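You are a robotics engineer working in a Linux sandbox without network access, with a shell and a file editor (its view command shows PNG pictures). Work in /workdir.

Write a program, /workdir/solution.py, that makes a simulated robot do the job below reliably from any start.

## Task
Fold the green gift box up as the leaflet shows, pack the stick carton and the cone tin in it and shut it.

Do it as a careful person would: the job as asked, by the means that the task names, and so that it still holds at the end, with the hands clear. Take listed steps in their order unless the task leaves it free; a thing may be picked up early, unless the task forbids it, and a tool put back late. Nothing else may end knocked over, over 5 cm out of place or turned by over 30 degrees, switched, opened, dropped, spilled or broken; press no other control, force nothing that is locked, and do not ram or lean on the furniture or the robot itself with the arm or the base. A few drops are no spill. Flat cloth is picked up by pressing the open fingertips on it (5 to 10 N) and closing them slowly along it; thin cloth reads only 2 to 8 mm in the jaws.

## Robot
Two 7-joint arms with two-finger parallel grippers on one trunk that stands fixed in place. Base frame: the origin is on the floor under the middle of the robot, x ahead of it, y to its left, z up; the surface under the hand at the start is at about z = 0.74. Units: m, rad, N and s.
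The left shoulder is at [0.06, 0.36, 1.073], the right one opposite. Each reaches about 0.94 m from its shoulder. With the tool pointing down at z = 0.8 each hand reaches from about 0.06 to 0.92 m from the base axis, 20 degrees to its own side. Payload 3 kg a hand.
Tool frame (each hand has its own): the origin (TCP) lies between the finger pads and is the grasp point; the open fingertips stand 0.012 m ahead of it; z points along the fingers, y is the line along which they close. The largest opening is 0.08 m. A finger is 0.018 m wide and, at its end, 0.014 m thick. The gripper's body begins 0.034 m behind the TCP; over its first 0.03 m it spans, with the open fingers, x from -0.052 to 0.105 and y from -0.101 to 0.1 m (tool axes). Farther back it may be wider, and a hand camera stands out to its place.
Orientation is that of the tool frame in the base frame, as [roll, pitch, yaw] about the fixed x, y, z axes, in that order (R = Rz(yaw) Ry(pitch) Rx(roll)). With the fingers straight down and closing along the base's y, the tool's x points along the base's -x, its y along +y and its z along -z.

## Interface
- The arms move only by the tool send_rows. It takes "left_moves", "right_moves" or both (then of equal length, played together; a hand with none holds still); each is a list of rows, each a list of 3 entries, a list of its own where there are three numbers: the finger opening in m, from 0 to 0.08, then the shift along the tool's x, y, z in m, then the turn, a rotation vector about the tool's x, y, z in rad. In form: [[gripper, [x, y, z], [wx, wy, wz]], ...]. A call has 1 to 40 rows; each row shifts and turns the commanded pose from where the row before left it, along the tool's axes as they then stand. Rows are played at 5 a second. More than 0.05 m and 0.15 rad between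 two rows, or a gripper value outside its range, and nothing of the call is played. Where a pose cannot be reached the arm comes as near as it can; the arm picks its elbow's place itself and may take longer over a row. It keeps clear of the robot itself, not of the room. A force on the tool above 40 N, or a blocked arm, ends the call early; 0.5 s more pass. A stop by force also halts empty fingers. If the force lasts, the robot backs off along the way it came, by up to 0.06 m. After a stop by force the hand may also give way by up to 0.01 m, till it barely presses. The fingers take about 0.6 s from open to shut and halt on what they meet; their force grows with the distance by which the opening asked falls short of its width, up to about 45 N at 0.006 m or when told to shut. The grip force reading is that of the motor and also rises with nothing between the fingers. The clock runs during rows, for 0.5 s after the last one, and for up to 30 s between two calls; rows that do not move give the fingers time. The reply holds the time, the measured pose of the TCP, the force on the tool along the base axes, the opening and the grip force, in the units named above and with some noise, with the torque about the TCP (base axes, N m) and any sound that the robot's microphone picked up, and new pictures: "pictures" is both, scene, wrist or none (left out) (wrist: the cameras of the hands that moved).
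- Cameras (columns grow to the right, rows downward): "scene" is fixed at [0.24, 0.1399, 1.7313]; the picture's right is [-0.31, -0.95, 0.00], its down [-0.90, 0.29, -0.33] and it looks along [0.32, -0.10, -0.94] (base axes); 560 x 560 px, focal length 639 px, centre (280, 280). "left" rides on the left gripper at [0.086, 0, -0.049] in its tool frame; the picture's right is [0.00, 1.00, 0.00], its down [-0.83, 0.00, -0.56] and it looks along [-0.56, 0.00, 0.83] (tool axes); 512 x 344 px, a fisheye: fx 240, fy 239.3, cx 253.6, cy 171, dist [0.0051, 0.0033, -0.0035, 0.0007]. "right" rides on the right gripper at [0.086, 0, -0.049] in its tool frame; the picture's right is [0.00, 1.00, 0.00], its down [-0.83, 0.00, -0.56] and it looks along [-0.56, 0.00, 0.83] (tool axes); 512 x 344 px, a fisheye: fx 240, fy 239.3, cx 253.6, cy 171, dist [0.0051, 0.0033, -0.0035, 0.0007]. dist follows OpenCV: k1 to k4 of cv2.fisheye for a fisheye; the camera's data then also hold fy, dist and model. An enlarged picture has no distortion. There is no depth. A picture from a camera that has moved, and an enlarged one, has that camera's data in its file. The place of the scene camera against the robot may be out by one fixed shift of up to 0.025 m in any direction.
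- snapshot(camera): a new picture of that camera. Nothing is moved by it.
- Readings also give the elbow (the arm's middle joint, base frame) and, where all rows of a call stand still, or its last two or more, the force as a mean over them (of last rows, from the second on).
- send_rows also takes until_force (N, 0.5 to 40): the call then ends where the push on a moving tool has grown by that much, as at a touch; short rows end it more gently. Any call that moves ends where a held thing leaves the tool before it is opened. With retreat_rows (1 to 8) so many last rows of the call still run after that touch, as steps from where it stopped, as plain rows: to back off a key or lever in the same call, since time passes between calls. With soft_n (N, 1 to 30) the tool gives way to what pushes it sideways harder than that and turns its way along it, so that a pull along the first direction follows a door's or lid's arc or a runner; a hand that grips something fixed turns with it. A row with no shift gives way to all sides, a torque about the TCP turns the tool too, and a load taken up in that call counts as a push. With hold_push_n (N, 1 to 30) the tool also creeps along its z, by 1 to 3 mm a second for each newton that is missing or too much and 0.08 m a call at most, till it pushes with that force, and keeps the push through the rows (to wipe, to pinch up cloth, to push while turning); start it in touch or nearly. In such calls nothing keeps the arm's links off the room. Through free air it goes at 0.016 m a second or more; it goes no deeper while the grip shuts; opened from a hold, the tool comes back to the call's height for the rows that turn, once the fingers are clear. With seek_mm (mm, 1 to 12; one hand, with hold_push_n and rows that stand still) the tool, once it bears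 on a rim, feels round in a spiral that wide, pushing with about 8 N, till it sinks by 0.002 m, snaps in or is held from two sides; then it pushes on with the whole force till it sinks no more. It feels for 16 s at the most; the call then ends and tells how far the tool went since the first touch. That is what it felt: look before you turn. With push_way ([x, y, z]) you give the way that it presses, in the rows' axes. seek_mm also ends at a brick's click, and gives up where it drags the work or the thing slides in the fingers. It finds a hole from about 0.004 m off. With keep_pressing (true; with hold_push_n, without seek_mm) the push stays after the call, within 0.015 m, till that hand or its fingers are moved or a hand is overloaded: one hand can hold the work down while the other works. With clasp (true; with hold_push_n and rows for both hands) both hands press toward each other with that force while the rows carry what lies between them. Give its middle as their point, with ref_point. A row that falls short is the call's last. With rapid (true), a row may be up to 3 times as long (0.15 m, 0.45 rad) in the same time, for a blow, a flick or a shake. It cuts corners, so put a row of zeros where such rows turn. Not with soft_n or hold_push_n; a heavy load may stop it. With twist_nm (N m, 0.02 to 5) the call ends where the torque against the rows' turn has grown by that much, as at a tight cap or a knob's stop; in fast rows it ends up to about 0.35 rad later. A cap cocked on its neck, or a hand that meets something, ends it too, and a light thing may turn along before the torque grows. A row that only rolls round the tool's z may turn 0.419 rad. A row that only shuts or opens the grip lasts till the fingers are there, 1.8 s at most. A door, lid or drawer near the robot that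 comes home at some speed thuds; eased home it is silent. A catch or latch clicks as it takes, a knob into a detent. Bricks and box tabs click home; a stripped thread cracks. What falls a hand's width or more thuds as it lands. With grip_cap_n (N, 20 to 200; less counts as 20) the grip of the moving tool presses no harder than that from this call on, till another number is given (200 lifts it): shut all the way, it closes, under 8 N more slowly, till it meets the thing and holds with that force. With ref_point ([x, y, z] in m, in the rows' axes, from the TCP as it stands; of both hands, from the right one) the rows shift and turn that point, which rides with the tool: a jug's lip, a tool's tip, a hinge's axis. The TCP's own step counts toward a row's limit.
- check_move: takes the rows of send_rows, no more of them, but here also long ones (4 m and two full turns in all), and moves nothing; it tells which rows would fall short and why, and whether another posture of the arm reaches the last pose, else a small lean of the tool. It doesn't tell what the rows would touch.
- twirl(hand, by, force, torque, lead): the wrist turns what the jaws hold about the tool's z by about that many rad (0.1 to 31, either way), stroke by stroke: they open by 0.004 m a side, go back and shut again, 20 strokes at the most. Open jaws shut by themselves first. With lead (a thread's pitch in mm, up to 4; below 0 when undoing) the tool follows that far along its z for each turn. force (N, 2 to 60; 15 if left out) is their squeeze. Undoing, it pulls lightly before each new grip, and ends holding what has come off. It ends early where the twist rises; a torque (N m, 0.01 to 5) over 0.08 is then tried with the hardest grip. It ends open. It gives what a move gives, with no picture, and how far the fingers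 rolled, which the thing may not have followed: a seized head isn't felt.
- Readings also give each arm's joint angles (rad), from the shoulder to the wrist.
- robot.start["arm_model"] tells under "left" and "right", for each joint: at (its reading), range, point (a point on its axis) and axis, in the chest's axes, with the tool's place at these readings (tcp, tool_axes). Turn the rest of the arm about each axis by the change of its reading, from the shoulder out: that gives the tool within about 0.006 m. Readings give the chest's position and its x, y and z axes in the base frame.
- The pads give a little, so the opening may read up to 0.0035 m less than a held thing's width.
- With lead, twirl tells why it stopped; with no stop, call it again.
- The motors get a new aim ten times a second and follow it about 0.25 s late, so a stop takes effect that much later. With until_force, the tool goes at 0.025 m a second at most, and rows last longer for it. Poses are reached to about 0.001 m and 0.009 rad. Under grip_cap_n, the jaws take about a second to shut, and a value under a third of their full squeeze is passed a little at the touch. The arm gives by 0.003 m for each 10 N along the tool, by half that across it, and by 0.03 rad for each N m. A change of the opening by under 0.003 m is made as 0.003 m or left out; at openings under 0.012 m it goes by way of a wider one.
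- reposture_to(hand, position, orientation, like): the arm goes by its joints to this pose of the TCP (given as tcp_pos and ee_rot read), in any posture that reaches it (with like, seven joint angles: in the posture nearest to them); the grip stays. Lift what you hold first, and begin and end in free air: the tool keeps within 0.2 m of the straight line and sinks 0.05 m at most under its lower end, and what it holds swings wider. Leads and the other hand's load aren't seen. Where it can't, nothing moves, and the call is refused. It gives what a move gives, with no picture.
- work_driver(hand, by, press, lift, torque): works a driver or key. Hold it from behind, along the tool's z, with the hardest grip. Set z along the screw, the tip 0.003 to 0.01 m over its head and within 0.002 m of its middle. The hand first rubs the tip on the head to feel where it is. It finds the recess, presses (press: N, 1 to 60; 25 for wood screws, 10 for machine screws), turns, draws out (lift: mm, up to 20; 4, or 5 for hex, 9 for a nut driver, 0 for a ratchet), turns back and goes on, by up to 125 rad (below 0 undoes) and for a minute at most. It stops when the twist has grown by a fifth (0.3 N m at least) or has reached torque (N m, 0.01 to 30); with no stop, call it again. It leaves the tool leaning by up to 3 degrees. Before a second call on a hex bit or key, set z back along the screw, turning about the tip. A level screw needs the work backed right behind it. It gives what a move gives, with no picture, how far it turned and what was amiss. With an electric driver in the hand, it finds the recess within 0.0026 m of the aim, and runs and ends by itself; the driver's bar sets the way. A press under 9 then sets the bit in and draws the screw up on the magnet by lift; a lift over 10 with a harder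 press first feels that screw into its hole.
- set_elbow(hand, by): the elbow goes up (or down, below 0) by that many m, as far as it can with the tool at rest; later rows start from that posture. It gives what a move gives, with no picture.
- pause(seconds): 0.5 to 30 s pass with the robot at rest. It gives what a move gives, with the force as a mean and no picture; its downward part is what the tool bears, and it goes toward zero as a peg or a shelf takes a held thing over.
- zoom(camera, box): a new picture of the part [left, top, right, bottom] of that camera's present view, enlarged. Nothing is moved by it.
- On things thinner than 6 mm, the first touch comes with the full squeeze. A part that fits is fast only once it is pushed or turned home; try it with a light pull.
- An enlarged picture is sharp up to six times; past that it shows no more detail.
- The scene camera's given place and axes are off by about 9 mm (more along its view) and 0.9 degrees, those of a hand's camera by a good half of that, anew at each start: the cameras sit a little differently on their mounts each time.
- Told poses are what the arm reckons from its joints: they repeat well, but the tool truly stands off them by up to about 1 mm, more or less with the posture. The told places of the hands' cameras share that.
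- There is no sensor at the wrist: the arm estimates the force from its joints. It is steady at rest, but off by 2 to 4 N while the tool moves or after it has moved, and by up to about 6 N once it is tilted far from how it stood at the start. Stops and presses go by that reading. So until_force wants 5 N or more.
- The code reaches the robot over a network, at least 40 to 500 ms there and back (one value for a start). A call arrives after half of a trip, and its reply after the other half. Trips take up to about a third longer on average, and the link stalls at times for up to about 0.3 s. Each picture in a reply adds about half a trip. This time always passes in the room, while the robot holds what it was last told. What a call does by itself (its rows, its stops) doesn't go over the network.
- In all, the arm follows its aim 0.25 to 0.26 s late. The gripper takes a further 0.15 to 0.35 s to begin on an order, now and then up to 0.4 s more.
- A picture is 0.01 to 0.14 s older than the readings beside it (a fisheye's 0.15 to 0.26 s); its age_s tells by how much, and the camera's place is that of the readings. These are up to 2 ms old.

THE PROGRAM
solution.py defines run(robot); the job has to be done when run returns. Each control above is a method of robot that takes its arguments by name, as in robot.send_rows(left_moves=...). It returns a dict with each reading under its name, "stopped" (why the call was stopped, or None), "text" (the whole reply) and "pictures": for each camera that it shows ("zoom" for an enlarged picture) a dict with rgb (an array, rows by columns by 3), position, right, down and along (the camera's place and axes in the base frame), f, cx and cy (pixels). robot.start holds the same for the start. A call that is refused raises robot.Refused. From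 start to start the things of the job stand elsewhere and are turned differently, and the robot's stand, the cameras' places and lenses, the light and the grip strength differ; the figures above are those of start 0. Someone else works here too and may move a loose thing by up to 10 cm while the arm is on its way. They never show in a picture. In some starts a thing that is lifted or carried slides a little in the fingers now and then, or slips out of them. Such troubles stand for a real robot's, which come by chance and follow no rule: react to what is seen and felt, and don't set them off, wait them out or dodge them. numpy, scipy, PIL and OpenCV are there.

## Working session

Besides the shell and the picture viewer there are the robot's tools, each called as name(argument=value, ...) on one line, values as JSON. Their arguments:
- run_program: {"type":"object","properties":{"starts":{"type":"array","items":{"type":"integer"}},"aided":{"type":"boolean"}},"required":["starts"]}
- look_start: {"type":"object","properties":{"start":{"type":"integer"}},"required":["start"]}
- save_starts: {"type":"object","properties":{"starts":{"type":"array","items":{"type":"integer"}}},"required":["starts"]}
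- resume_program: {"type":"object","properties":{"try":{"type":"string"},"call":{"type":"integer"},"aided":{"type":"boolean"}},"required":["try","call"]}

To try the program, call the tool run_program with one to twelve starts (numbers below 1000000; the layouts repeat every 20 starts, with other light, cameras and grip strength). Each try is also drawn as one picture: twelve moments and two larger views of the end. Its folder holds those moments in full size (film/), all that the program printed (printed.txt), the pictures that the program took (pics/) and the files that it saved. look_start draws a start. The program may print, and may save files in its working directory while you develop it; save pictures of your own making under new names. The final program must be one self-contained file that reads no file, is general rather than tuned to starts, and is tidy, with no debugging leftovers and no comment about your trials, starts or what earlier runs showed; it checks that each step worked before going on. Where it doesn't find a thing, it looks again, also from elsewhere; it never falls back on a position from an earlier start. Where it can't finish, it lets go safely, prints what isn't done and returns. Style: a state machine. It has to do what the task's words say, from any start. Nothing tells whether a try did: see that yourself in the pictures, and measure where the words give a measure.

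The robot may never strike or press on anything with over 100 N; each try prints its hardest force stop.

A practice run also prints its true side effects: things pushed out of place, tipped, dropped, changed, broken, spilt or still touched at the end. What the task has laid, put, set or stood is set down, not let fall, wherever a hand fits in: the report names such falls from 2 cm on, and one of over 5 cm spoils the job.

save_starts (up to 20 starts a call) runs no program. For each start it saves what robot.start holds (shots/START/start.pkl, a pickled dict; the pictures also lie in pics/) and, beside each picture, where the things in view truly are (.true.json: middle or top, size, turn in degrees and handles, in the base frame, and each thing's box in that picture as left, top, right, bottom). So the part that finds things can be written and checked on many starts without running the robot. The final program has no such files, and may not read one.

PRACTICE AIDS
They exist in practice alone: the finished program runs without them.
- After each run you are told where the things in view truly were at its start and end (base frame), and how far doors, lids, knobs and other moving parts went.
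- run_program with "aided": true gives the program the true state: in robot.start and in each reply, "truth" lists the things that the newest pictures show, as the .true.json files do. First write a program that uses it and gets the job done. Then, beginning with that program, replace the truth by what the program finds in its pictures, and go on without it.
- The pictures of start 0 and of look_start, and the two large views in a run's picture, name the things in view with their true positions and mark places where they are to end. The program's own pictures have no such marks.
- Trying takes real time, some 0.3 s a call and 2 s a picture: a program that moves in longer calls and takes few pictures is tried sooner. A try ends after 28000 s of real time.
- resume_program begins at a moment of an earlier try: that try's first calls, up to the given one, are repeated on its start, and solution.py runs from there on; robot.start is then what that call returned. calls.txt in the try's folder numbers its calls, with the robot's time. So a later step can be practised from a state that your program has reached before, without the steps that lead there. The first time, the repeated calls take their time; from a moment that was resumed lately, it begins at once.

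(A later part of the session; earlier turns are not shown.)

```bash
cd /workdir; wc -l src/*.py dev/tail.py; cat src/p6_steps.py
```

```text
  216 src/p1_geom.py
  256 src/p2_vision.py
  132 src/p2b_things.py
  133 src/p3_arms.py
  174 src/p4_poses.py
  243 src/p5_job.py
  424 src/p6_steps.py
   81 dev/tail.py
 1659 total
# ---------------------------------------------------------------- the steps

def front_edge_arc(box, hinge, table):
    """Poses in which the left fingers bear on the front wall's edge while it swings up."""
    def pose(angle, squeeze, depth=0.0, lean=0.0):
        c, sn = cs(angle)
        edge = vec(hinge, table + 1.5) + (60.2 - squeeze) * vec(-c, sn) - 1.5 * vec(sn, c)
        return front_pose(box, *(edge + depth * cs(min(lean, 90 - angle))[::-1] * (1, -1)), lean)
    return pose


class Job(Bench):
    """Each state begins and ends with the hands free, checks its result and names the next state."""

    def survey(self):
        """Finds the card, the items and the table, and measures how the hands' cameras sit."""
        arms = self.arms
        arms.move(both(lambda s: survey_pose(s, 400, -s * 210, 290, fwd=-15)))
        views = arms.views(*NAME)
        card = search_card(views, {"x": 520, "y": 0, "yaw": 0}, 350, 180)
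        card = fit_card(views, card, {"x": 30, "y": 30, "yaw": 10})
        x, y, _ = frame_of(card).world(0, 60, 0).clip((420, -150, 0), (580, 80, 0))
        for ahead, apart, outward, fwd, side in ((30, 190, 165, 12, 8), (0, 170, 90, 0, -10), (-50, 170, 0, -10, 5)):
            arms.move(both(lambda s: survey_pose(s, x + ahead, y - s * apart, 190, outward, fwd, side)))
            views += arms.views(*NAME)
        self.card = calibrate(views, card)
        if min(agreement([view], fit_card([view], self.card, {"x": 3, "y": 3, "yaw": 1}, (5, 3))) for view in views) < 0.6:
            self.card = {}
            raise Trouble("the flat card was not seen clearly")
        self.desk = map_desk(views, self.card)
        self.note_items(views)
        return "clear"

    def needed_room(self):
        """The part of the table that the card and the fingers will still sweep."""
        first, second = self.first_place(), self.second_place()
        busy = footprint(second, (-370, -70), (370, 70)) | footprint(second, (-250, -200), (250, 100))
        for t in np.linspace(0, 1, 5):
            busy |= footprint(Frame(*(first.o + t * (second.o - first.o))[:2], -90), (-245, -125), (245, 70))
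        if "front" not in self.card:
            path, sense = next_slide(self.box, first, self.desk)
            if sense < 0:
                path += next_slide(path[-1], first, self.desk)[0]
            for frame in path[::3] + [first]:
                busy |= grown(under_card(frame) | footprint(frame, (-195, 110), (195, 145)), 12)
        return busy

    def clear_room(self):
        """Puts aside the items that lie in the way; tells whether there were any."""
        for item in (CARTON, TIN):
            if item not in self.items:
                self.search_item(item)
        busy = self.needed_room()
        in_way = [item for item, frame in self.items.items() if (busy & under_item(item, frame)).any()]
        for item in in_way:
            self.park(item, busy)
        return bool(in_way)

    def clear(self):
        self.clear_room()
        return "align"

    def align(self):
        """Slides the flat card, by the notches beside its wings, to where both hands can work on it."""
        arms, goal = self.arms, self.first_place()
        path, sense = next_slide(self.box, goal, self.desk)
        swing = wrap(path[-1].yaw - path[0].yaw)

        def strain(s, camera):
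            turned = outward_turn(s, path[0].hand((0, 0, 0), camera))
            return max(abs(turned - 65), abs(turned + s * swing - 65))

        camera = {s: min((-90, 90), key=lambda c: strain(s, c)) for s in NAME}

        def notch(frame, out, z):
            return lambda s: notch_pose(frame, s, sense * s, camera[s], out, z[s] if isinstance(z, dict) else z)

        arms.move(both(notch(path[0], 33, 150)), both(notch(path[0], 33, 90)))
        self.note_items(self.look(*NAME))
        box = self.box
        if np.linalg.norm(box.o - path[0].o) > 15 or abs(wrap(box.yaw - path[0].yaw)) > 5:
            arms.move(both(notch(path[0], 33, 190)))
            return "clear"
        path = slide_path(box, path[-1], self.desk)
        arms.move(both(notch(box, 33, 12)))
        table = self.touch_table(lambda s, z: notch(box, 33, z)(s), NAME)
        z = {s: table[s] + 0.7 if table[s] > -1.0 else 1.2 for s in NAME}
        arms.work(both(notch(box, 33, z)), both(notch(box, 0, z), step=8),
                  *(both(notch(frame, 0, z), step=11) for frame in path[1:]), rest(),
                  both(notch(path[-1], 13, 2.5), 2), both(notch(path[-1], 30, 130)))
        self.card.update(x=path[-1].o[0], y=path[-1].o[1], yaw=path[-1].yaw)
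        self.note_items(self.look(*NAME))
        self.overlook(*NAME)
        off = abs(goal.local(self.box.o))
        return "crease" if off[0] < 15 and off[1] < 10 and abs(wrap(self.box.yaw - goal.yaw)) < 4 else "clear"

    def feel_front_edge(self, table):
        """Pushes the left fingers against the front wall's edge; gives how far back it truly lies."""
        arms, box = self.arms, self.box
        arms.work(to(LEFT, front_pose(box, -120.7, table + 0.4)))
        for push in (3, 6):
            arms.work(to(LEFT, front_pose(box, push - 116.7, table), step=1.2), rest())
            resisted = -arms.lag(LEFT) @ box.R[:, 1]
            if resisted > 1.5:
                return push - resisted
        raise Trouble("the front edge was not felt")

    def reach_front(self, y, lean):
        """Pins the card with the right hand and brings the left one to the table before it."""
        arms, box = self.arms, self.box
        arms.move({RIGHT: box.hand((110, y, 150), 10, gap=70), LEFT: front_pose(box, -140, 130)},
                  {RIGHT: pin_pose(box, y, lean).raised(65), LEFT: front_pose(box, -140, 80)})
        self.look(*NAME)
        if np.linalg.norm(self.box.o - box.o) > 15:
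            self.overlook(*NAME)
            raise Displaced
        self.pin(RIGHT, pin_pose(self.box, y, lean), 11, -4)
        self.expect({"back": self.card.get("back", 0) + self.card.pop("pitch", 0)}, 3)
        self.slack.pop("pitch", None)
        arms.move(to(LEFT, front_pose(self.box, -135, 50)))
        self.look(*NAME)
        box = self.box
        arms.move(to(LEFT, front_pose(box, -123, 14)))
        return self.touch_table(lambda s, z: front_pose(box, -122, z), [LEFT])[LEFT] - 0.1

    def crease(self):
        """Creases the back hinge by tipping the base up, so that the lid's end will stand off the table."""
        arms = self.arms
        table = self.reach_front(70, 25)
        box, hinge = self.box, vec(56.5 + self.feel_front_edge(table), table + 1.5)

        def pose(angle, squeeze):
            wall = cs(angle + ramp(angle, (0, 22, 30), (0, 9, 10)))
            edge = hinge + (113 * cs(angle) + (60.2 - squeeze) * wall) * (-1, 1) - 1.5 * wall[::-1]
            return front_pose(box, *edge, ramp(angle, (12, 45), (0, 20)))

        angles = (0, 0.3, 0.8, 1.5, 2.5, 4, 6, 8, 10, 12.5, 15, 17.5, 20, 22.5, 25, 28, 31, 34, 37, 40, 44, 48, 52)
        arms.work(*through(LEFT, (pose(a, ramp(a, (0, 8), (3, 4.3))) for a in angles)), rest(6),
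                  *through(LEFT, (pose(44, 2), pose(36, 0), pose(28, -6), front_pose(box, -135, 90, 10))))
        self.unpin(RIGHT, pin_pose(box, 70, 25), 60)
        self.expect({"pitch": 16}, 3)
        self.expect({"back": 0, "front": 0}, 2)
        self.look(*NAME, scan={"pitch": (0, 30)})
        self.require("pitch", 9)
        return "front"

    def front(self):
        """Raises the front wall, in two pushes, and overbends it till it stays upright."""
        arms = self.arms
        table = self.reach_front(14, 26)
        box, hinge = self.box, -56.5
        if self.card["front"] < 8:
            hinge += self.feel_front_edge(table)
            arc = front_edge_arc(box, hinge, table)
            angles = (0, 1, 2.5, 4.5, 7, 10, 13, 16, 20, 24, 28, 32, 36, 39)
            arms.work(*through(LEFT, (arc(a, ramp(a, (0, 15), (3.5, 5)), 0, ramp(a, (7, 39), (0, 12))) for a in angles)),
                      rest(5), *through(LEFT, (arc(30, 3, 0, 9), arc(18, 0, 0, 4), arc(12, -4, 0, 4))))
        arms.work(to(LEFT, front_pose(box, -130, 20, 4)))
        self.unpin(RIGHT, pin_pose(box, 14), 12)
        self.pin(RIGHT, pin_pose(box, 32), 8, -1.5)
        arc = front_edge_arc(box, hinge, table)

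        def pose(a):
            return arc(a, ramp(a, (11, 20, 45, 70), (1.5, 3, 3, 0)), ramp(a, (35, 70), (8, 12)),
                       ramp(a, (12, 50, 90), (0, 24, 32)))

        angles = (13, 16, 20, 25, 30, 36, 43, 51, 60, 70, 81, 92, 103, 113, 122, 129, 134, 137, 140, 143, 146, 149, 151)
        arms.work(*through(LEFT, (front_pose(box, -122, table + 4, 2), arc(11, -3, 8), arc(11, 0, 8))),
                  to(LEFT, pose(11), 2), *through(LEFT, map(pose, angles)))
        arms.wait(25)
        arms.work(*through(LEFT, map(pose, (140, 125, 110, 95, 80, 70))),
                  *through(LEFT, (front_pose(box, -95, 55, 22), front_pose(box, -110, 130, 10))))
        self.expect({"front": 87, "left front ear": -12, "right front ear": -12}, 5)
        self.look(*NAME, scan={"front": (0, 100)})
        self.unpin(RIGHT, pin_pose(box, 32), 110)
        self.expect({"pitch": self.card["back"], "back": 0}, 3)
        self.require("front", 75)
        return "back"

    def back(self):
        """Raises the back wall by the lid's end and overbends it till it stays upright."""
        arms, box = self.arms, self.box

        def pin_at():
            return self.box.hand((-203, 0, 3), 180, gap=72)

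        arms.move({RIGHT: rear_pose(box, 200, 240 if self.card["back"] > 30 else 170), LEFT: pin_at().raised(150)})
        arms.reposture(LEFT, pin_at().raised(130))
        arms.move({RIGHT: rear_pose(box, 286, 110), LEFT: pin_at().raised(70)})
        self.look(*NAME)
        if np.linalg.norm(self.box.o - box.o) > 15:
            raise Displaced
        pinned = pin_at()
        arms.move(to(LEFT, pinned.raised(45)))
        self.pin(LEFT, pinned, 8, 1.5)
        self.expect({"back": self.card["back"] + self.card.pop("pitch", 0)}, 3)
        self.slack.pop("pitch", None)
        self.look(*NAME)
        box = self.box

        def behind(angle, radius, lean):
            lid = cs(angle + ramp(radius, (61, 130, 200), (0, 6, 9.5)))
            spot = (56.5, 1.5) + min(radius, 61.2) * cs(angle) + max(radius - 61.2, 0) * lid + 1.5 * lid[::-1] * (1, -1)
            return rear_pose(box, *spot, lean)

        def at_end(angle):
            lean, flap = ramp(angle, (16, 24, 50, 70), (0, 8, 28, 42)), angle + ramp(angle, (18, 45), (0, 9))
            end = (56.5, 1.5) + 61.2 * cs(angle) + 163.9 * cs(flap) + 1.5 * cs(flap)[::-1] * (1, -1)
            return rear_pose(box, *(end - ramp(angle, (25, 55), (24, 15)) * cs(min(lean, 90 - flap))[::-1]), lean)

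        arms.move(to(RIGHT, rear_pose(box, 286, 70)), to(RIGHT, rear_pose(box, 284, 40)))
        arms.work(to(RIGHT, at_end(16), 3), *through(RIGHT, map(at_end, range(19, 65, 3))),
                  *through(RIGHT, (behind(a, 210, ramp(a, (64, 72), (38, 42))) for a in range(68, 105, 4))),
                  *through(RIGHT, (behind(104 + (210 - r) / 40, r, 42) for r in range(195, 40, -15))), rest(),
                  *through(RIGHT, (behind(a, 48, ramp(a, (114, 134), (40, 36)))
                                   for a in (114, 121, 128, 134, 139, 142, 145, 148, 151, 154, 156))))
        arms.wait(15)
        arms.work(*through(RIGHT, (behind(140, 48, 36), behind(120, 48, 38), behind(100, 48, 43),
                                   rear_pose(box, 110, 50, 45), rear_pose(box, 170, 60, 30))))
        self.unpin(LEFT, pinned, 90)
        arms.move({RIGHT: box.hand((210, 190, 130), 45, -10, 10, 80), LEFT: overlook_pose(box, LEFT)},
                  to(RIGHT, box.hand((260, 110, 150), 0, -6, 15)))
        self.overlook(*NAME)
        self.expect({"back": 85, "lid": 0, "left back ear": -8, "right back ear": -8}, 4)
        self.look(*NAME, scan={"back": (10, 100)})
        self.require("back", 70, 100)
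        return "shift"

    def shift(self):
        """Draws the box to where the hands can reach its sides."""
        self.note_items(self.look(*NAME))
        if self.clear_room():
            self.look(*NAME)
        start, goal = self.hold_front(LEFT), self.second_place()
        self.arms.work(to(LEFT, front_grip_pose(start, LEFT, 29.5), 2),
                       {LEFT: front_grip_pose(goal, LEFT, 29.5), RIGHT: overlook_pose(goal, RIGHT), "step": 12}, rest())
        self.card.update(x=goal.o[0], y=goal.o[1], yaw=goal.yaw)
        self.arms.work(to(LEFT, front_grip_pose(goal, LEFT, 25), 3), rest())
        self.push_ears(RIGHT, goal)
        return "left ears"

    def push_ears(self, s, held):
        """Folds both ears on one side in while the other hand holds the box, then lets go."""
        arms = self.arms
        self.look(s)
        for wall in ("back", "front"):
            name, box, angle = f"{NAME[s]} {wall} ear", self.box, min(self.card[wall] + 2, 90)
            if self.card[name] > 62:
                continue

            def pose(a):
                return ear_pose(box, s, wall, angle, a)

            if wall == "back":
                arms.move(to(s, box.hand((s * 260, 110, 130), -90 + s * 90, -6, s * 20, 80)))
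            arms.move(*through(s, (pose(-25).drawn_back(110), pose(-20).drawn_back(30), pose(-18))))
            arms.work(*through(s, map(pose, (-5, 3, 10, 18, 28, 40, 53, 67, 82, 96, 110, 121, 129, 134))), rest(14),
                      *through(s, map(pose, (115, 95, 75, 55, 40))), to(s, pose(40).drawn_back(100)))
            self.expect({name: 74}, 5)
        self.overlook(s)
        self.release_front(-s, held)
        self.overlook(-s)
        self.look(*NAME, scan={f"{NAME[s]} {wall} ear": (-15, 100) for wall in ("back", "front")})
        for wall in ("back", "front"):
            self.require(f"{NAME[s]} {wall} ear", 55)

    def left_ears(self):
        self.push_ears(LEFT, self.hold_front(RIGHT))
        return "left side"

    def side(self, s):
        """Raises a side flap, folds it in over the ears and presses it till its tabs click home."""
        arms, name = self.arms, NAME[s]
        held = self.hold_tuck(-s)
        self.look(s)
        box = self.box

        def holder(radius, roll=0.0):
            return {-s: tuck_grip_pose(held, -s, 90, radius, 0, roll)}

        def astride(x, z, gap):
            return box.hand((s * x, -8, z), gap=gap)

        arms.move(to(s, side_pose(box, s, 260, 100, 20)))
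        arms.work(to(s, side_pose(box, s, 250, 30, 30)) | holder(203, 8.5), to(s, side_pose(box, s, 230, 18, 30), 2),
                  to(s, raising_pose(box, s, 0, 8.5), 3), rest(3),
                  *(to(s, raising_pose(box, s, 24 * t, 8.5 * (1 - t))) | holder(203, 8.5 * (1 - t))
                    for t in np.linspace(0.1, 1, 10)), holder(199.5) | rest(2), rest(),
                  *through(s, (raising_pose(box, s, a) for a in (27, 30, 34, 39, 44, 50, 56, 61, 66, 71, 76, 81, 86, 89))),
                  rest(3), *through(s, (folding_pose(box, s, *FOLD_OVER[0], gap) for gap in range(8, 65, 8))), rest(4))
        arms.work(*through(s, (folding_pose(box, s, *spot) for spot in FOLD_OVER[1:]), step=6), rest(2))
        arms.work(to(s, astride(100, 24, 35)), rest(2), to(s, astride(101, 24, 20)), rest(3),
                  to(s, astride(103, 24, 0)), rest(4))
        doubled = 6.5 < arms.width(s) < 12
        if doubled:
            arms.work(to(s, astride(104, 24, 13)), rest(4), to(s, astride(104, 14, 13), 6), rest(2),
                      to(s, astride(104, 10, 13), 4), rest(3))
        clicked = "click" in arms.heard
        arms.work(to(s, astride(104, 20, 50)), rest(3), to(s, astride(104, 130, 50)))
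        self.overlook(s)
        self.release_tuck(-s, held)
        self.overlook(-s)
        self.expect({f"{name} outer": 89.5, f"{name} top": 88.5, f"{name} inner": 91, f"{name} front ear": 89.5,
                     f"{name} back ear": 89.5, "front": 89, "back": 89.5, "lid": 0}, 1.0)
        self.look(*NAME)
        if not (doubled and clicked):
            raise Trouble(f"the {name} side did not lock")

    def left_side(self):
        self.side(LEFT)
        return "right side"

    def right_side(self):
        self.side(RIGHT)
        return "pack tin"

    def pack_tin(self):
        arms = self.arms
        s = self.pick(TIN)
        box = self.box
        spot = box.hand((s * 40, -20, 14.5), side=-s * 7, gap=0)
        arms.move(to(s, arms.aim[s].raised(100)), to(s, box.hand((s * 270, -40, 120))), to(s, box.hand((s * 40, -40, 115))),
                  to(s, spot.raised(80)), to(s, spot.raised(15)), to(s, spot, 4), rest())
        self.put(60, spot.raised(115))
        self.overlook(s)
        self.look(*NAME)
        return "pack carton"

    def pack_carton(self):
        arms = self.arms
        s = self.pick(CARTON, 60)
        box = self.box
        spot = carton_pose(box, s, 0)
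        above = spot.moved(box.R @ (0, -20, 110))
        arms.move(to(s, arms.aim[s].raised(140)), to(s, box.tool((s * 200, -60, 200), attitude(90 - s * 90, 10))),
                  to(s, above), to(s, spot.raised(30)), to(s, spot, 6), rest())
        self.put(44, above)
        self.overlook(s)
        self.look(*NAME)
        return "right wing"

    def wing(self, s):
        """Overbends a wing of the lid, so that it will pass inside the side wall."""
        arms, name = self.arms, f"{NAME[s]} wing"
        held = self.hold_tuck(-s)
        self.look(s)
        box = self.box

        def pose(a):
            return wing_pose(box, s, a)

        arms.move(to(s, box.hand((s * 260, 60, 190), -90 + s * 70, gap=0)),
                  *through(s, (pose(-35).drawn_back(90), pose(-30).drawn_back(30), pose(-25))))
        arms.work(*through(s, map(pose, (-5, 3, 10, 18, 28, 40, 53, 67, 82, 96, 110, 121, 130, 137, 144, 151, 158, 165))))
        arms.wait(6)
        arms.work(*through(s, map(pose, (145, 125, 105, 85, 65, 45))), to(s, pose(45).drawn_back(100)))
        self.overlook(s)
        self.release_tuck(-s, held)
        self.overlook(-s)
        self.expect({name: 96}, 4)
        self.look(*NAME, scan={name: (0, 120)})
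        self.require(name, 86)

    def right_wing(self):
        self.wing(RIGHT)
        return "left wing"

    def left_wing(self):
        self.wing(LEFT)
        return "tuck"

    def tuck(self):
        """Creases the tuck flap while the left hand holds the side wall."""
        arms, box = self.arms, self.box
        wall = box.hand((-105.2, -28, 46), fwd=25)
        clear = wall.raised(20).drawn_back(90)
        arms.move({LEFT: box.hand((-200, -90, 170), -100, 15, gap=50), RIGHT: box.hand((220, 30, 270), 0, 0, 20, 60)},
                  to(LEFT, clear), to(LEFT, wall.drawn_back(35)), to(LEFT, wall, step=20))
        self.pinch(LEFT, 9.5)
        arms.work(to(LEFT, wall.raised(-2), 2), rest())
        arms.move(*through(RIGHT, (box.hand((200, 56, 280), 180, 0, 35), crease_pose(box, 0).drawn_back(70))),
                  to(RIGHT, crease_pose(box, 0), step=25))
        self.pinch(RIGHT, CARD)
        arms.work(to(RIGHT, crease_pose(box, 0, down=2), 2),
                  *through(RIGHT, (crease_pose(box, a, down=2) for a in (3, 7, 12, 18, 24, 31, 38, 45, 51, 57, 63, 68, 73, 78))))
        arms.wait(4)
        arms.work(*through(RIGHT, (crease_pose(box, a, down=ramp(a, (52, 78), (0, 2))) for a in (72, 65, 58, 52, 46))),
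                  rest(2), grip(RIGHT, 40), rest(2), to(RIGHT, crease_pose(box, 46).drawn_back(70)))
        arms.work(to(LEFT, wall, 2), grip(LEFT, 50), rest(2), to(LEFT, wall.drawn_back(35)), to(LEFT, clear))
        self.overlook(*NAME)
        self.expect({"tuck": 43}, 4)
        self.look(*NAME, scan={"tuck": (0, 80)})
        self.require("tuck", 28)
        return "shut"

    def shut(self):
        """Bends the tuck flap under with one finger, leads it in behind the front wall and presses the lid home."""
        arms, box = self.arms, self.box

        def tucking(lid, tuck, lean=0.0, gap=60.0):
            return lid_pose(box, tucking_spot(lid, tuck, lean), lean, gap)

        arms.move(*through(RIGHT, (box.hand((200, 10, 260), -10, gap=60), tucking(0, 42).raised(50), tucking(0, 42).raised(5))))
        bends = ((0, 42), (0, 52), (0, 62), (1, 72), (4, 82), (8, 92), (13, 100), (19, 108), (25, 114), (31, 118))
        gap, radius = 36.6, 76.8
        arms.work(*through(RIGHT, (tucking(*bend) for bend in bends), step=6), rest(2),
                  *through(RIGHT, (tucking(31, 118, gap=g) for g in (52, 45, gap))), rest(4),
                  *through(RIGHT, (tucking(a, 118, a - 31, gap) for a in (35, 40, 45, 50, 54, 58, 61, 64, 66)), step=6), rest(3))
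        arms.work(*through(RIGHT, (pressing_pose(box, max(66.5, 66 + i), radius, 30 - 5 * i, gap + 4 * i) for i in range(7))),
                  rest(2), *through(RIGHT, (pressing_pose(box, a, radius, 0, gap + 24) for a in (74, 77, 80, 83, 86, 88, 90, 91, 92))))
        arms.wait(3)
        arms.work(*through(RIGHT, (pressing_pose(box, a, radius, 0, gap + 24) for a in (88, 84, 80, 70))),
                  to(RIGHT, pressing_pose(box, 70, radius, 0, gap + 24).raised(120)))
        self.overlook(RIGHT)
        self.expect({"lid": 90, "tuck": 90}, 1.5)
        self.look(*NAME, scan={"lid": (30, 92)})
        self.require("lid", 86)
        return "done"


def run(robot):
    job, state = Job(robot), "survey"
    while state != "done":
        state = getattr(job, state.replace(" ", "_"))()
```

```bash
cd /workdir; cat src/p5_job.py; cat dev/tail.py
```

```text
# ---------------------------------------------------------------- keeping track of things

class Bench:
    """The arms, what is known of the things on the table, and the holds that the steps share."""

    def __init__(self, robot):
        self.arms = Arms(robot)
        self.card, self.slack = {}, {}
        self.desk = None
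        self.items, self.packed = {}, []

    @property
    def box(self):
        return frame_of(self.card)

    def expect(self, angles, slack):
        """Notes the angles at which panels should now stand, and by how much they may not."""
        self.card.update(angles)
        self.slack.update(dict.fromkeys(angles, slack))

    def require(self, name, low, high=180):
        if not low <= self.card[name] <= high:
            raise Trouble(f"the {name} stands at {self.card[name]:.0f} degrees")

    def look(self, *sides, scan=None):
        """Finds the box again; `scan` names panels that may stand anywhere in a range of angles."""
        views = self.arms.views(*sides)
        self.card = follow_card(views, self.card, self.slack, scan or {})
        return views

    def overlook(self, *sides):
        """Brings hands that are clear of the box to its sides, in a good posture."""
        poses = {s: overlook_pose(self.box, s) for s in sides}
        self.arms.move(poses)
        for s in sides:
            joints = self.arms.reply[f"{NAME[s]}_joint angles"]
            if max(abs(joints[2]), abs(joints[4])) > 0.4:
                self.arms.reposture(s, poses[s])

    def let_go(self):
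        """Frees both hands from whatever they touch and lifts them clear."""
        arms = self.arms
        if arms.load:
            self.set_down()
        for s in NAME:
            pose = arms.measured(s).opened(arms.aim[s].gap)
            if pose.p[2] > 190 and arms.width(s) > 60:
                continue
            if arms.width(s) > 1.5:
                pose = pose.opened(max(pose.gap, 40))
            free = pose.drawn_back(60)
            arms.work(to(s, pose, 2), rest(3), to(s, free, step=15), to(s, free.raised(max(0, 260 - free.p[2]))))

    def touch_table(self, pose_at, sides):
        """The height at which fingertips that come down meet the table, or -1.5 beyond its edge."""
        self.arms.work(*({s: pose_at(s, z) for s in sides} | rest(rows) for z, rows in ((10, 1), (2.5, 2), (-1.5, 4))),
                       rest())
        return {s: self.arms.lag(s)[2] - 1.5 for s in sides}

    def pin(self, s, pose, depth, pull=0.0):
        """Presses the card to the table; `pull` is the force along Y that the hand will bear."""
        sink = unit((SHOULDER[s] - pose.p) * (1, 1, 0)) * (0.5, 0.28, 0) - UP
        brace = self.box.R @ vec(0, pull, 0) * (0.42, 0.3, 0)
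        self.arms.work(to(s, pose.raised(10)), to(s, pose.raised(2.5), 2), to(s, pose, 2),
                       to(s, pose.moved(2.5 * sink), 2), to(s, pose.moved(depth * sink + brace), 3), rest(2))
        if not depth - 2.2 < self.arms.lag(s)[2] < depth + 4:
            raise Trouble("the fingertips did not land on the card")

    def unpin(self, s, pose, height):
        self.arms.work(to(s, pose.raised(3), 3), to(s, pose.raised(3 + height)))

    def pinch(self, s, thickness):
        self.arms.work(grip(s, 0), rest(3))
        if abs(self.arms.width(s) - thickness) > 1.8:
            raise Trouble("the fingers missed the card")

    def hold_front(self, s):
        """Takes the front wall between the fingers and presses the box down by it."""
        box = self.box
        self.arms.move(to(s, box.hand((s * 150, -70, 140), -90 + s * 90, side=s * 15, gap=40)),
                       to(s, front_grip_pose(box, s, 100)), to(s, front_grip_pose(box, s, 29), step=25))
        self.pinch(s, CARD)
        self.arms.work(to(s, front_grip_pose(box, s, 25), 3), rest())
        return box

    def release_front(self, s, box):
        self.arms.work(to(s, front_grip_pose(box, s, 29), 2), grip(s, 40), rest(2),
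                       to(s, front_grip_pose(box, s, 110)), to(s, front_grip_pose(box, s, 140).moved(box.R[:, 0] * s * 110)))

    def hold_tuck(self, s):
        """Takes the tuck flap from above, stands the lid upright and presses the box down by it."""
        box, arms = self.box, self.arms
        angle = self.card["back"] + 0.7 * self.card["lid"]
        arms.move(to(s, box.hand((s * 160, 20, 275), -90 + s * 80, side=s * 10, gap=80)),
                  to(s, tuck_grip_pose(box, s, angle, 255)), to(s, tuck_grip_pose(box, s, angle, 203), step=25))
        self.pinch(s, CARD)
        arms.work(to(s, tuck_grip_pose(box, s, angle, 200.5), 2),
                  *through(s, (tuck_grip_pose(box, s, a, 200.5) for a in np.linspace(angle, 90, 5)[1:])),
                  to(s, tuck_grip_pose(box, s, 90, 199.5)), rest())
        self.expect({"back": 89.5, "lid": 0.5}, 1.0)
        return box

    def release_tuck(self, s, box):
        self.arms.work(to(s, tuck_grip_pose(box, s, 90, 203), 2), grip(s, 80), rest(2),
                       to(s, tuck_grip_pose(box, s, 90, 260)),
                       to(s, box.hand((s * 200, 10, 270), -90 + s * 75, side=s * 10)))

    # ------------------------------------------------------------ the items

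    def on_desk(self):
        desk = self.desk
        return footprint(WORLD, (desk.edge - 20, desk.end - 20), (desk.foot + 60, desk.end + 1220))

    def note_items(self, views, items=(CARTON, TIN)):
        """Takes the items' places from pictures; tells whether all were seen whole."""
        sightings = {item: best_sighting(views, self.card, item, self.on_desk()) for item in items}
        for item, seen in sightings.items():
            if seen and (seen.whole or item not in self.items):
                self.items[item] = seen.frame
        return all(seen and seen.whole for seen in sightings.values())

    def search_item(self, item):
        """Looks over the table from several places till the item shows."""
        self.items.pop(item, None)
        for x, y, outward in ((400, 220, 0), (480, 330, 0), (560, 300, 150), (520, 250, -40)):
            self.arms.move(both(lambda s: survey_pose(s, x, self.box.o[1] / 2 - s * y, 290, outward, -10 * cs(outward)[0])))
            if self.note_items(self.arms.views(*NAME), [item]):
                break
        self.overlook(*NAME)
        if item not in self.items:
            raise Trouble(f"the {item.name} was not found")

    def hand_for(self, item):
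        return LEFT if self.items[item].o[1] > self.box.o[1] else RIGHT

    def room(self):
        """How far each cell lies from things that are tall enough to meet a hand."""
        desk = self.desk
        tall = footprint(WORLD, (desk.foot + 15, desk.middle - 225), (2000, desk.middle + 225))
        tall |= GRID[..., 1] < desk.end - 20
        if self.card.get("front", 0) > 30:
            tall |= footprint(self.box, (-150, -62), (150, 66))
        return cv2.distanceTransform((~tall).astype(np.uint8), cv2.DIST_L2, 5) * CELL

    def grasp_pose(self, s, item, offset):
        """The open hand round an item, `offset` from its middle, turned so that it has room."""
        lying, room = self.items[item], self.room()
        if item is TIN:
            cameras = [180 + s * outward for outward in (0, 45, 90, -45, 135)]
        else:
            cameras = [lying.yaw, lying.yaw + 180]
        poses = [WORLD.hand((*(lying.o[:2] + offset * cs(camera)), 9), camera, gap=80) for camera in cameras]
        outline = vec((-52, 0, 0), (110, 0, 0), *((x, y, 0) for x in (-20, 20) for y in (-101, -50, 50, 101)))

        def merit(pose):
            i, j = ((pose.p + outline @ pose.R.T - GRID[0, 0])[:, :2] / CELL).clip(0, vec(*room.shape) - 1).astype(int).T
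            turned = outward_turn(s, pose)
            return (min(room[i, j].min(), 25) - abs(turned - 30) / 20 - 50 * (not -55 < turned < 190)
                    - max(0, from_shoulder(s, pose.p) - 770))

        return max(poses, key=merit)

    def pick(self, item, offset=0.0):
        """Takes an item off the table, after a last look from just above it. Gives the hand."""
        arms = self.arms
        for _ in range(4):
            if item not in self.items:
                self.search_item(item)
            s, before = self.hand_for(item), self.items[item]
            pose = self.grasp_pose(s, item, offset)
            arms.move(to(s, pose.raised(130)), to(s, pose.raised(65)))
            seen = best_sighting(arms.views(s), self.card, item, self.on_desk())
            if seen:
                self.items[item] = seen.frame
                if seen.whole and np.linalg.norm(seen.frame.o - before.o) < 25 and self.hand_for(item) == s:
                    break
            arms.move(to(s, pose.raised(170)))
            if not self.note_items(arms.views(s), [item]) and not seen:
                self.overlook(s)
                del self.items[item]
        else:
            raise Trouble(f"the {item.name} was not seen clearly")
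        pose = self.grasp_pose(s, item, offset)
        arms.move(to(s, pose.raised(45)), to(s, pose.raised(16)))
        arms.move(to(s, pose, 3), until_force=12)
        arms.move(grip(s, 0), rest(4), grip_cap_n=20)
        if abs(arms.width(s) - (item.width - 1.3)) > 3:
            raise Trouble(f"the fingers missed the {item.name}")
        arms.load = s, pose.opened(0)
        del self.items[item]
        return s

    def put(self, gap, clear):
        """Opens the hand that holds an item and takes it away to a pose."""
        s, self.arms.load = self.arms.load[0], None
        self.arms.move(grip(s, gap), rest(2))
        self.arms.move(to(s, clear.opened(gap), step=30), grip_cap_n=200)

    def set_down(self, pose=None):
        """Sets the held item on the table, by default where it was taken."""
        s, pose = self.arms.load[0], pose or self.arms.load[1]
        height = max(60, self.arms.aim[s].p[2] - pose.p[2])
        self.arms.move(to(s, self.arms.aim[s].raised(pose.p[2] + height - self.arms.aim[s].p[2])),
                       to(s, pose.raised(height)), to(s, pose.raised(10)), to(s, pose.raised(0.3), 3), rest())
        self.put(80, pose.raised(120))

    def park(self, item, busy):
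        """Moves an item to the nearest bare spot outside a part of the table."""
        s, lying, desk = self.hand_for(item), self.items[item], self.desk
        for other, frame in self.items.items():
            if other is not item:
                busy = busy | grown(under_item(other, frame), 70)
        free = ~grown(busy, 15) & grown(desk.bare | grown(under_item(item, lying), 30), -15)
        handy = (self.room() > 125) & (from_shoulder(s, GRID) < 700) & (GRID[..., 0] > 330)
        handy &= s * (self.second_place().o[1] - GRID[..., 1]) > 290
        options = []
        for yaw in (0, 90):
            size = np.ceil(vec(item.width, item.length)[::1 if yaw else -1] / CELL).astype(int)
            spots = GRID[handy & (cv2.erode(free.astype(np.uint8), np.ones(size)) > 0)]
            cost = np.linalg.norm(spots - lying.o, axis=1) + abs(wrap(yaw - lying.yaw, 180))
            if len(spots):
                options.append((cost.min(), Frame(*spots[np.argmin(cost), :2], yaw)))
        if not options:
            raise Trouble(f"there is no room to put the {item.name} aside")
        spot = min(options, key=lambda option: option[0])[1]
        s = self.pick(item)
        taken = self.arms.load[1]
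        outward = wrap(s * (spot.yaw - 180) - 45, 180) + 45 if item is CARTON else outward_turn(s, taken)
        self.set_down(WORLD.hand((*spot.o[:2], 9), 180 + s * outward, gap=0))
        self.items[item] = spot
        self.note_items(self.arms.views(s), [item])
        self.overlook(s)

    def first_place(self):
        """Where the front and back walls are raised: the front edge well on the table or well off it."""
        edge = self.desk.edge
        return Frame(max(385, edge + (145 if edge < 285 else 80)), ramp(edge, (300, 380), (-20, -60)), -90)

    def second_place(self):
        """Where the rest is done."""
        return Frame(max(min(480, self.desk.foot - 240), self.desk.edge + 85), 60, -90)



# ======== development harness
import pickle, traceback, time as _time, builtins
np.set_printoptions(precision=1,suppress=True,linewidth=200)
_log=open('log.txt','w',buffering=1)
def print(*a): _log.write(' '.join(str(x) for x in a)+'\n')
_N={'front wall':'front','back wall':'back','lid':'lid','tuck flap':'tuck'}
for _s in ('left','right'):
    _N.update({f'{_s} front ear':f'{_s} front ear',f'{_s} back ear':f'{_s} back ear',f'{_s} lid wing':f'{_s} wing',f'{_s} outer wall':f'{_s} outer',f'{_s} wall top':f'{_s} top',f'{_s} inner wall':f'{_s} inner'})
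_short=lambda k:k if ' ' not in k else ''.join(w[0] for w in k.split())
class Spy:
    def __init__(s,r): s.r=r; s.start=r.start; s.Refused=r.Refused; s.T={}; s.n=CALL0; s.t=r.start.get('time',0)
    def __getattr__(s,k):
        f=getattr(s.r,k)
        def g(**a):
            r=f(**a); s.n+=1; s.t=r.get('time',s.t)
            for t in r.get('truth') or []: s.T[t['name'].replace('green gift box ','')]=t
            ex=' | '.join(l for l in r['text'].split('\n') if l and not l.startswith(('time:','left_','right_','chest','left joints allow','right joints allow','stops so far')) and 'picture' not in l[:12])
            if ex and k!='snapshot': print(f'  NOTE #{s.n} {s.t:.0f}s',k,ex[:260])
            return r
        return g
def true_card(T):
    P={'front wall':(0,-56.5),'left outer wall':(-108.2,0),'right outer wall':(108.2,0),'green gift box':(0,0),'back wall':(0,56.5)}
    st={_N[k]:t['now'] for k,t in T.items() if k in _N and 'now' in t}
    if 'green gift box' not in T: return st
    b=T['green gift box']; pitch=b.get('tilt',0) if b.get('tilt',0)>3 else 0
    if pitch: st['pitch']=min(pitch+.5,st.get('back',pitch)); st['back']=st.get('back',pitch)-st['pitch']
    a=[(v[0],56.5-(56.5-v[1])*cs(pitch)[0]) for k,v in P.items() if k in T]; c=[(T[k].get('pivot') or T[k]['centre'])[:2] for k in P if k in T]
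    a=np.array(a); c=np.array(c)*1000
    A=a-a.mean(0); C=c-c.mean(0); th=np.degrees(np.arctan2((A[:,0]*C[:,1]-A[:,1]*C[:,0]).sum(),(A*C).sum())) if len(a)>2 else b['yaw']
    o=c.mean(0)-turn(z=th)[:2,:2]@a.mean(0); st.update(x=o[0],y=o[1],yaw=th); return st
_look=Bench.look
def look(self,*sides,scan=None):
    spy=self.arms.robot; spy.T={}; views=self.arms.views(*sides); tr=true_card(spy.T); prior=dict(self.card); err=None; t0=_time.process_time()
    try: est=follow_card(views,dict(self.card),self.slack,scan or {})
    except Trouble as e: est=None; err=e
    pickle.dump(dict(pics=[(v.raw,v.side,{s:tuple(h) for s,h in v.hands.items()}) for v in views],prior=prior,slack=dict(self.slack),scan=scan,truth=tr,state=self.state,T=spy.T),open(f'look{spy.n:03d}.pkl','wb'))
    o=f'  look #{spy.n} {spy.t:.0f}s '
    if est:
        o+=f"ag {agreement(views,est):.2f} at {vec(est['x'],est['y'],est['yaw'])} cpu {_time.process_time()-t0:.1f} "
        if 'x' in tr: o+=f"err {frame_of(tr).local(frame_of(est).o)[:2]} {wrap(est['yaw']-tr['yaw']):.1f} "
    else: o+='LOST '
    o+=' '.join(f"{_short(k)}={tr.get(k,np.nan):.0f}/{(est or {}).get(k,0):.0f}" for k in ['pitch',*PANELS] if (k in (scan or {}) or abs(tr.get(k,(est or {}).get(k,0))-(est or prior).get(k,0))>3))
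    print(o)
    if TRUST and 'x' in tr: self.card={**(est or prior),**{k:v for k,v in tr.items() if k in ('x','y','yaw') or k in self.card}}
    elif err: raise err
    else: self.card=est
    return views
Bench.look=look
_vi=View.__init__
def _vinit(self,picture,side,hands): _vi(self,picture,side,hands); self.raw=dict(picture)
View.__init__=_vinit
_mv=Arms.move
def _move(self,*w,**k):
    try: _mv(self,*w,**k)
    finally:
        import sys; f=sys._getframe(1); f=f.f_back if f.f_code.co_name=='work' else f
        _mlog.write(f"#{self.robot.n} {self.robot.t:.0f}s {f.f_code.co_name}:{f.f_lineno} "+' '.join(f"{NAME[s][0]} {self.aim[s].p.round()} e{self.lag(s)} F{vec(*self.reply[NAME[s]+'_force']).round()} w{self.width(s):.1f} j{vec(*self.reply[NAME[s]+'_joint angles'])}" for s in NAME)+'\n')
Arms.move=_move; _mlog=open('moves.txt','w',buffering=1)
_ji=Job.__init__
def _jinit(self,robot):
    _ji(self,Spy(robot)); self.state='survey'
    if RESUME:
        d=pickle.loads(RESUME); self.card,self.slack,self.packed=d['card'],d['slack'],[Item(*i) for i in d['packed']]; self.desk=Desk(*d['desk'][:4],np.unpackbits(d['desk'][4])[:334*534].reshape(334,534)>0)
        self.items={(CARTON if k=='stick carton' else TIN):Frame(*v) for k,v in d['items'].items()}; self.arms.aim={s:Pose(*p) for s,p in d['aim'].items()}; self.state=d['state']
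Job.__init__=_jinit
def checkpoint(job,state):
    spy=job.arms.robot; job.state=state; print(f'== {state} #{spy.n} {spy.t:.0f}s')
    if job.desk:
        if state=='clear': print('  desk',vec(*job.desk[:4]),'card',vec(*(job.card[k] for k in ('x','y','yaw'))),{k.name:(v.o[:2].round(),round(v.yaw)) for k,v in job.items.items()},*[vec(*(job.card.get((s,i),0) for i in range(6))) for s in NAME])
        pickle.dump(dict(card=job.card,slack=job.slack,packed=[tuple(i) for i in job.packed],desk=(*job.desk[:4],np.packbits(job.desk.bare)),items={k.name:(*v.o[:2],v.yaw) for k,v in job.items.items()},aim={s:tuple(p) for s,p in job.arms.aim.items()},state=state),open(f'ck{spy.n:03d}.pkl','wb'))
def run(robot):
    job=Job(robot); state=job.state
    try:
        for _ in range(30):
            checkpoint(job,state)
            if state in ('done',STOP): break
            state=getattr(job,state.replace(' ','_'))()
    except Exception:
        print(traceback.format_exc()[-900:]); spy=job.arms.robot; spy.T={}; spy.snapshot(camera='scene'); spy.snapshot(camera='left'); spy.snapshot(camera='right')
        print({k:round(v,1) for k,v in true_card(spy.T).items() if abs(v)>1.5})
```

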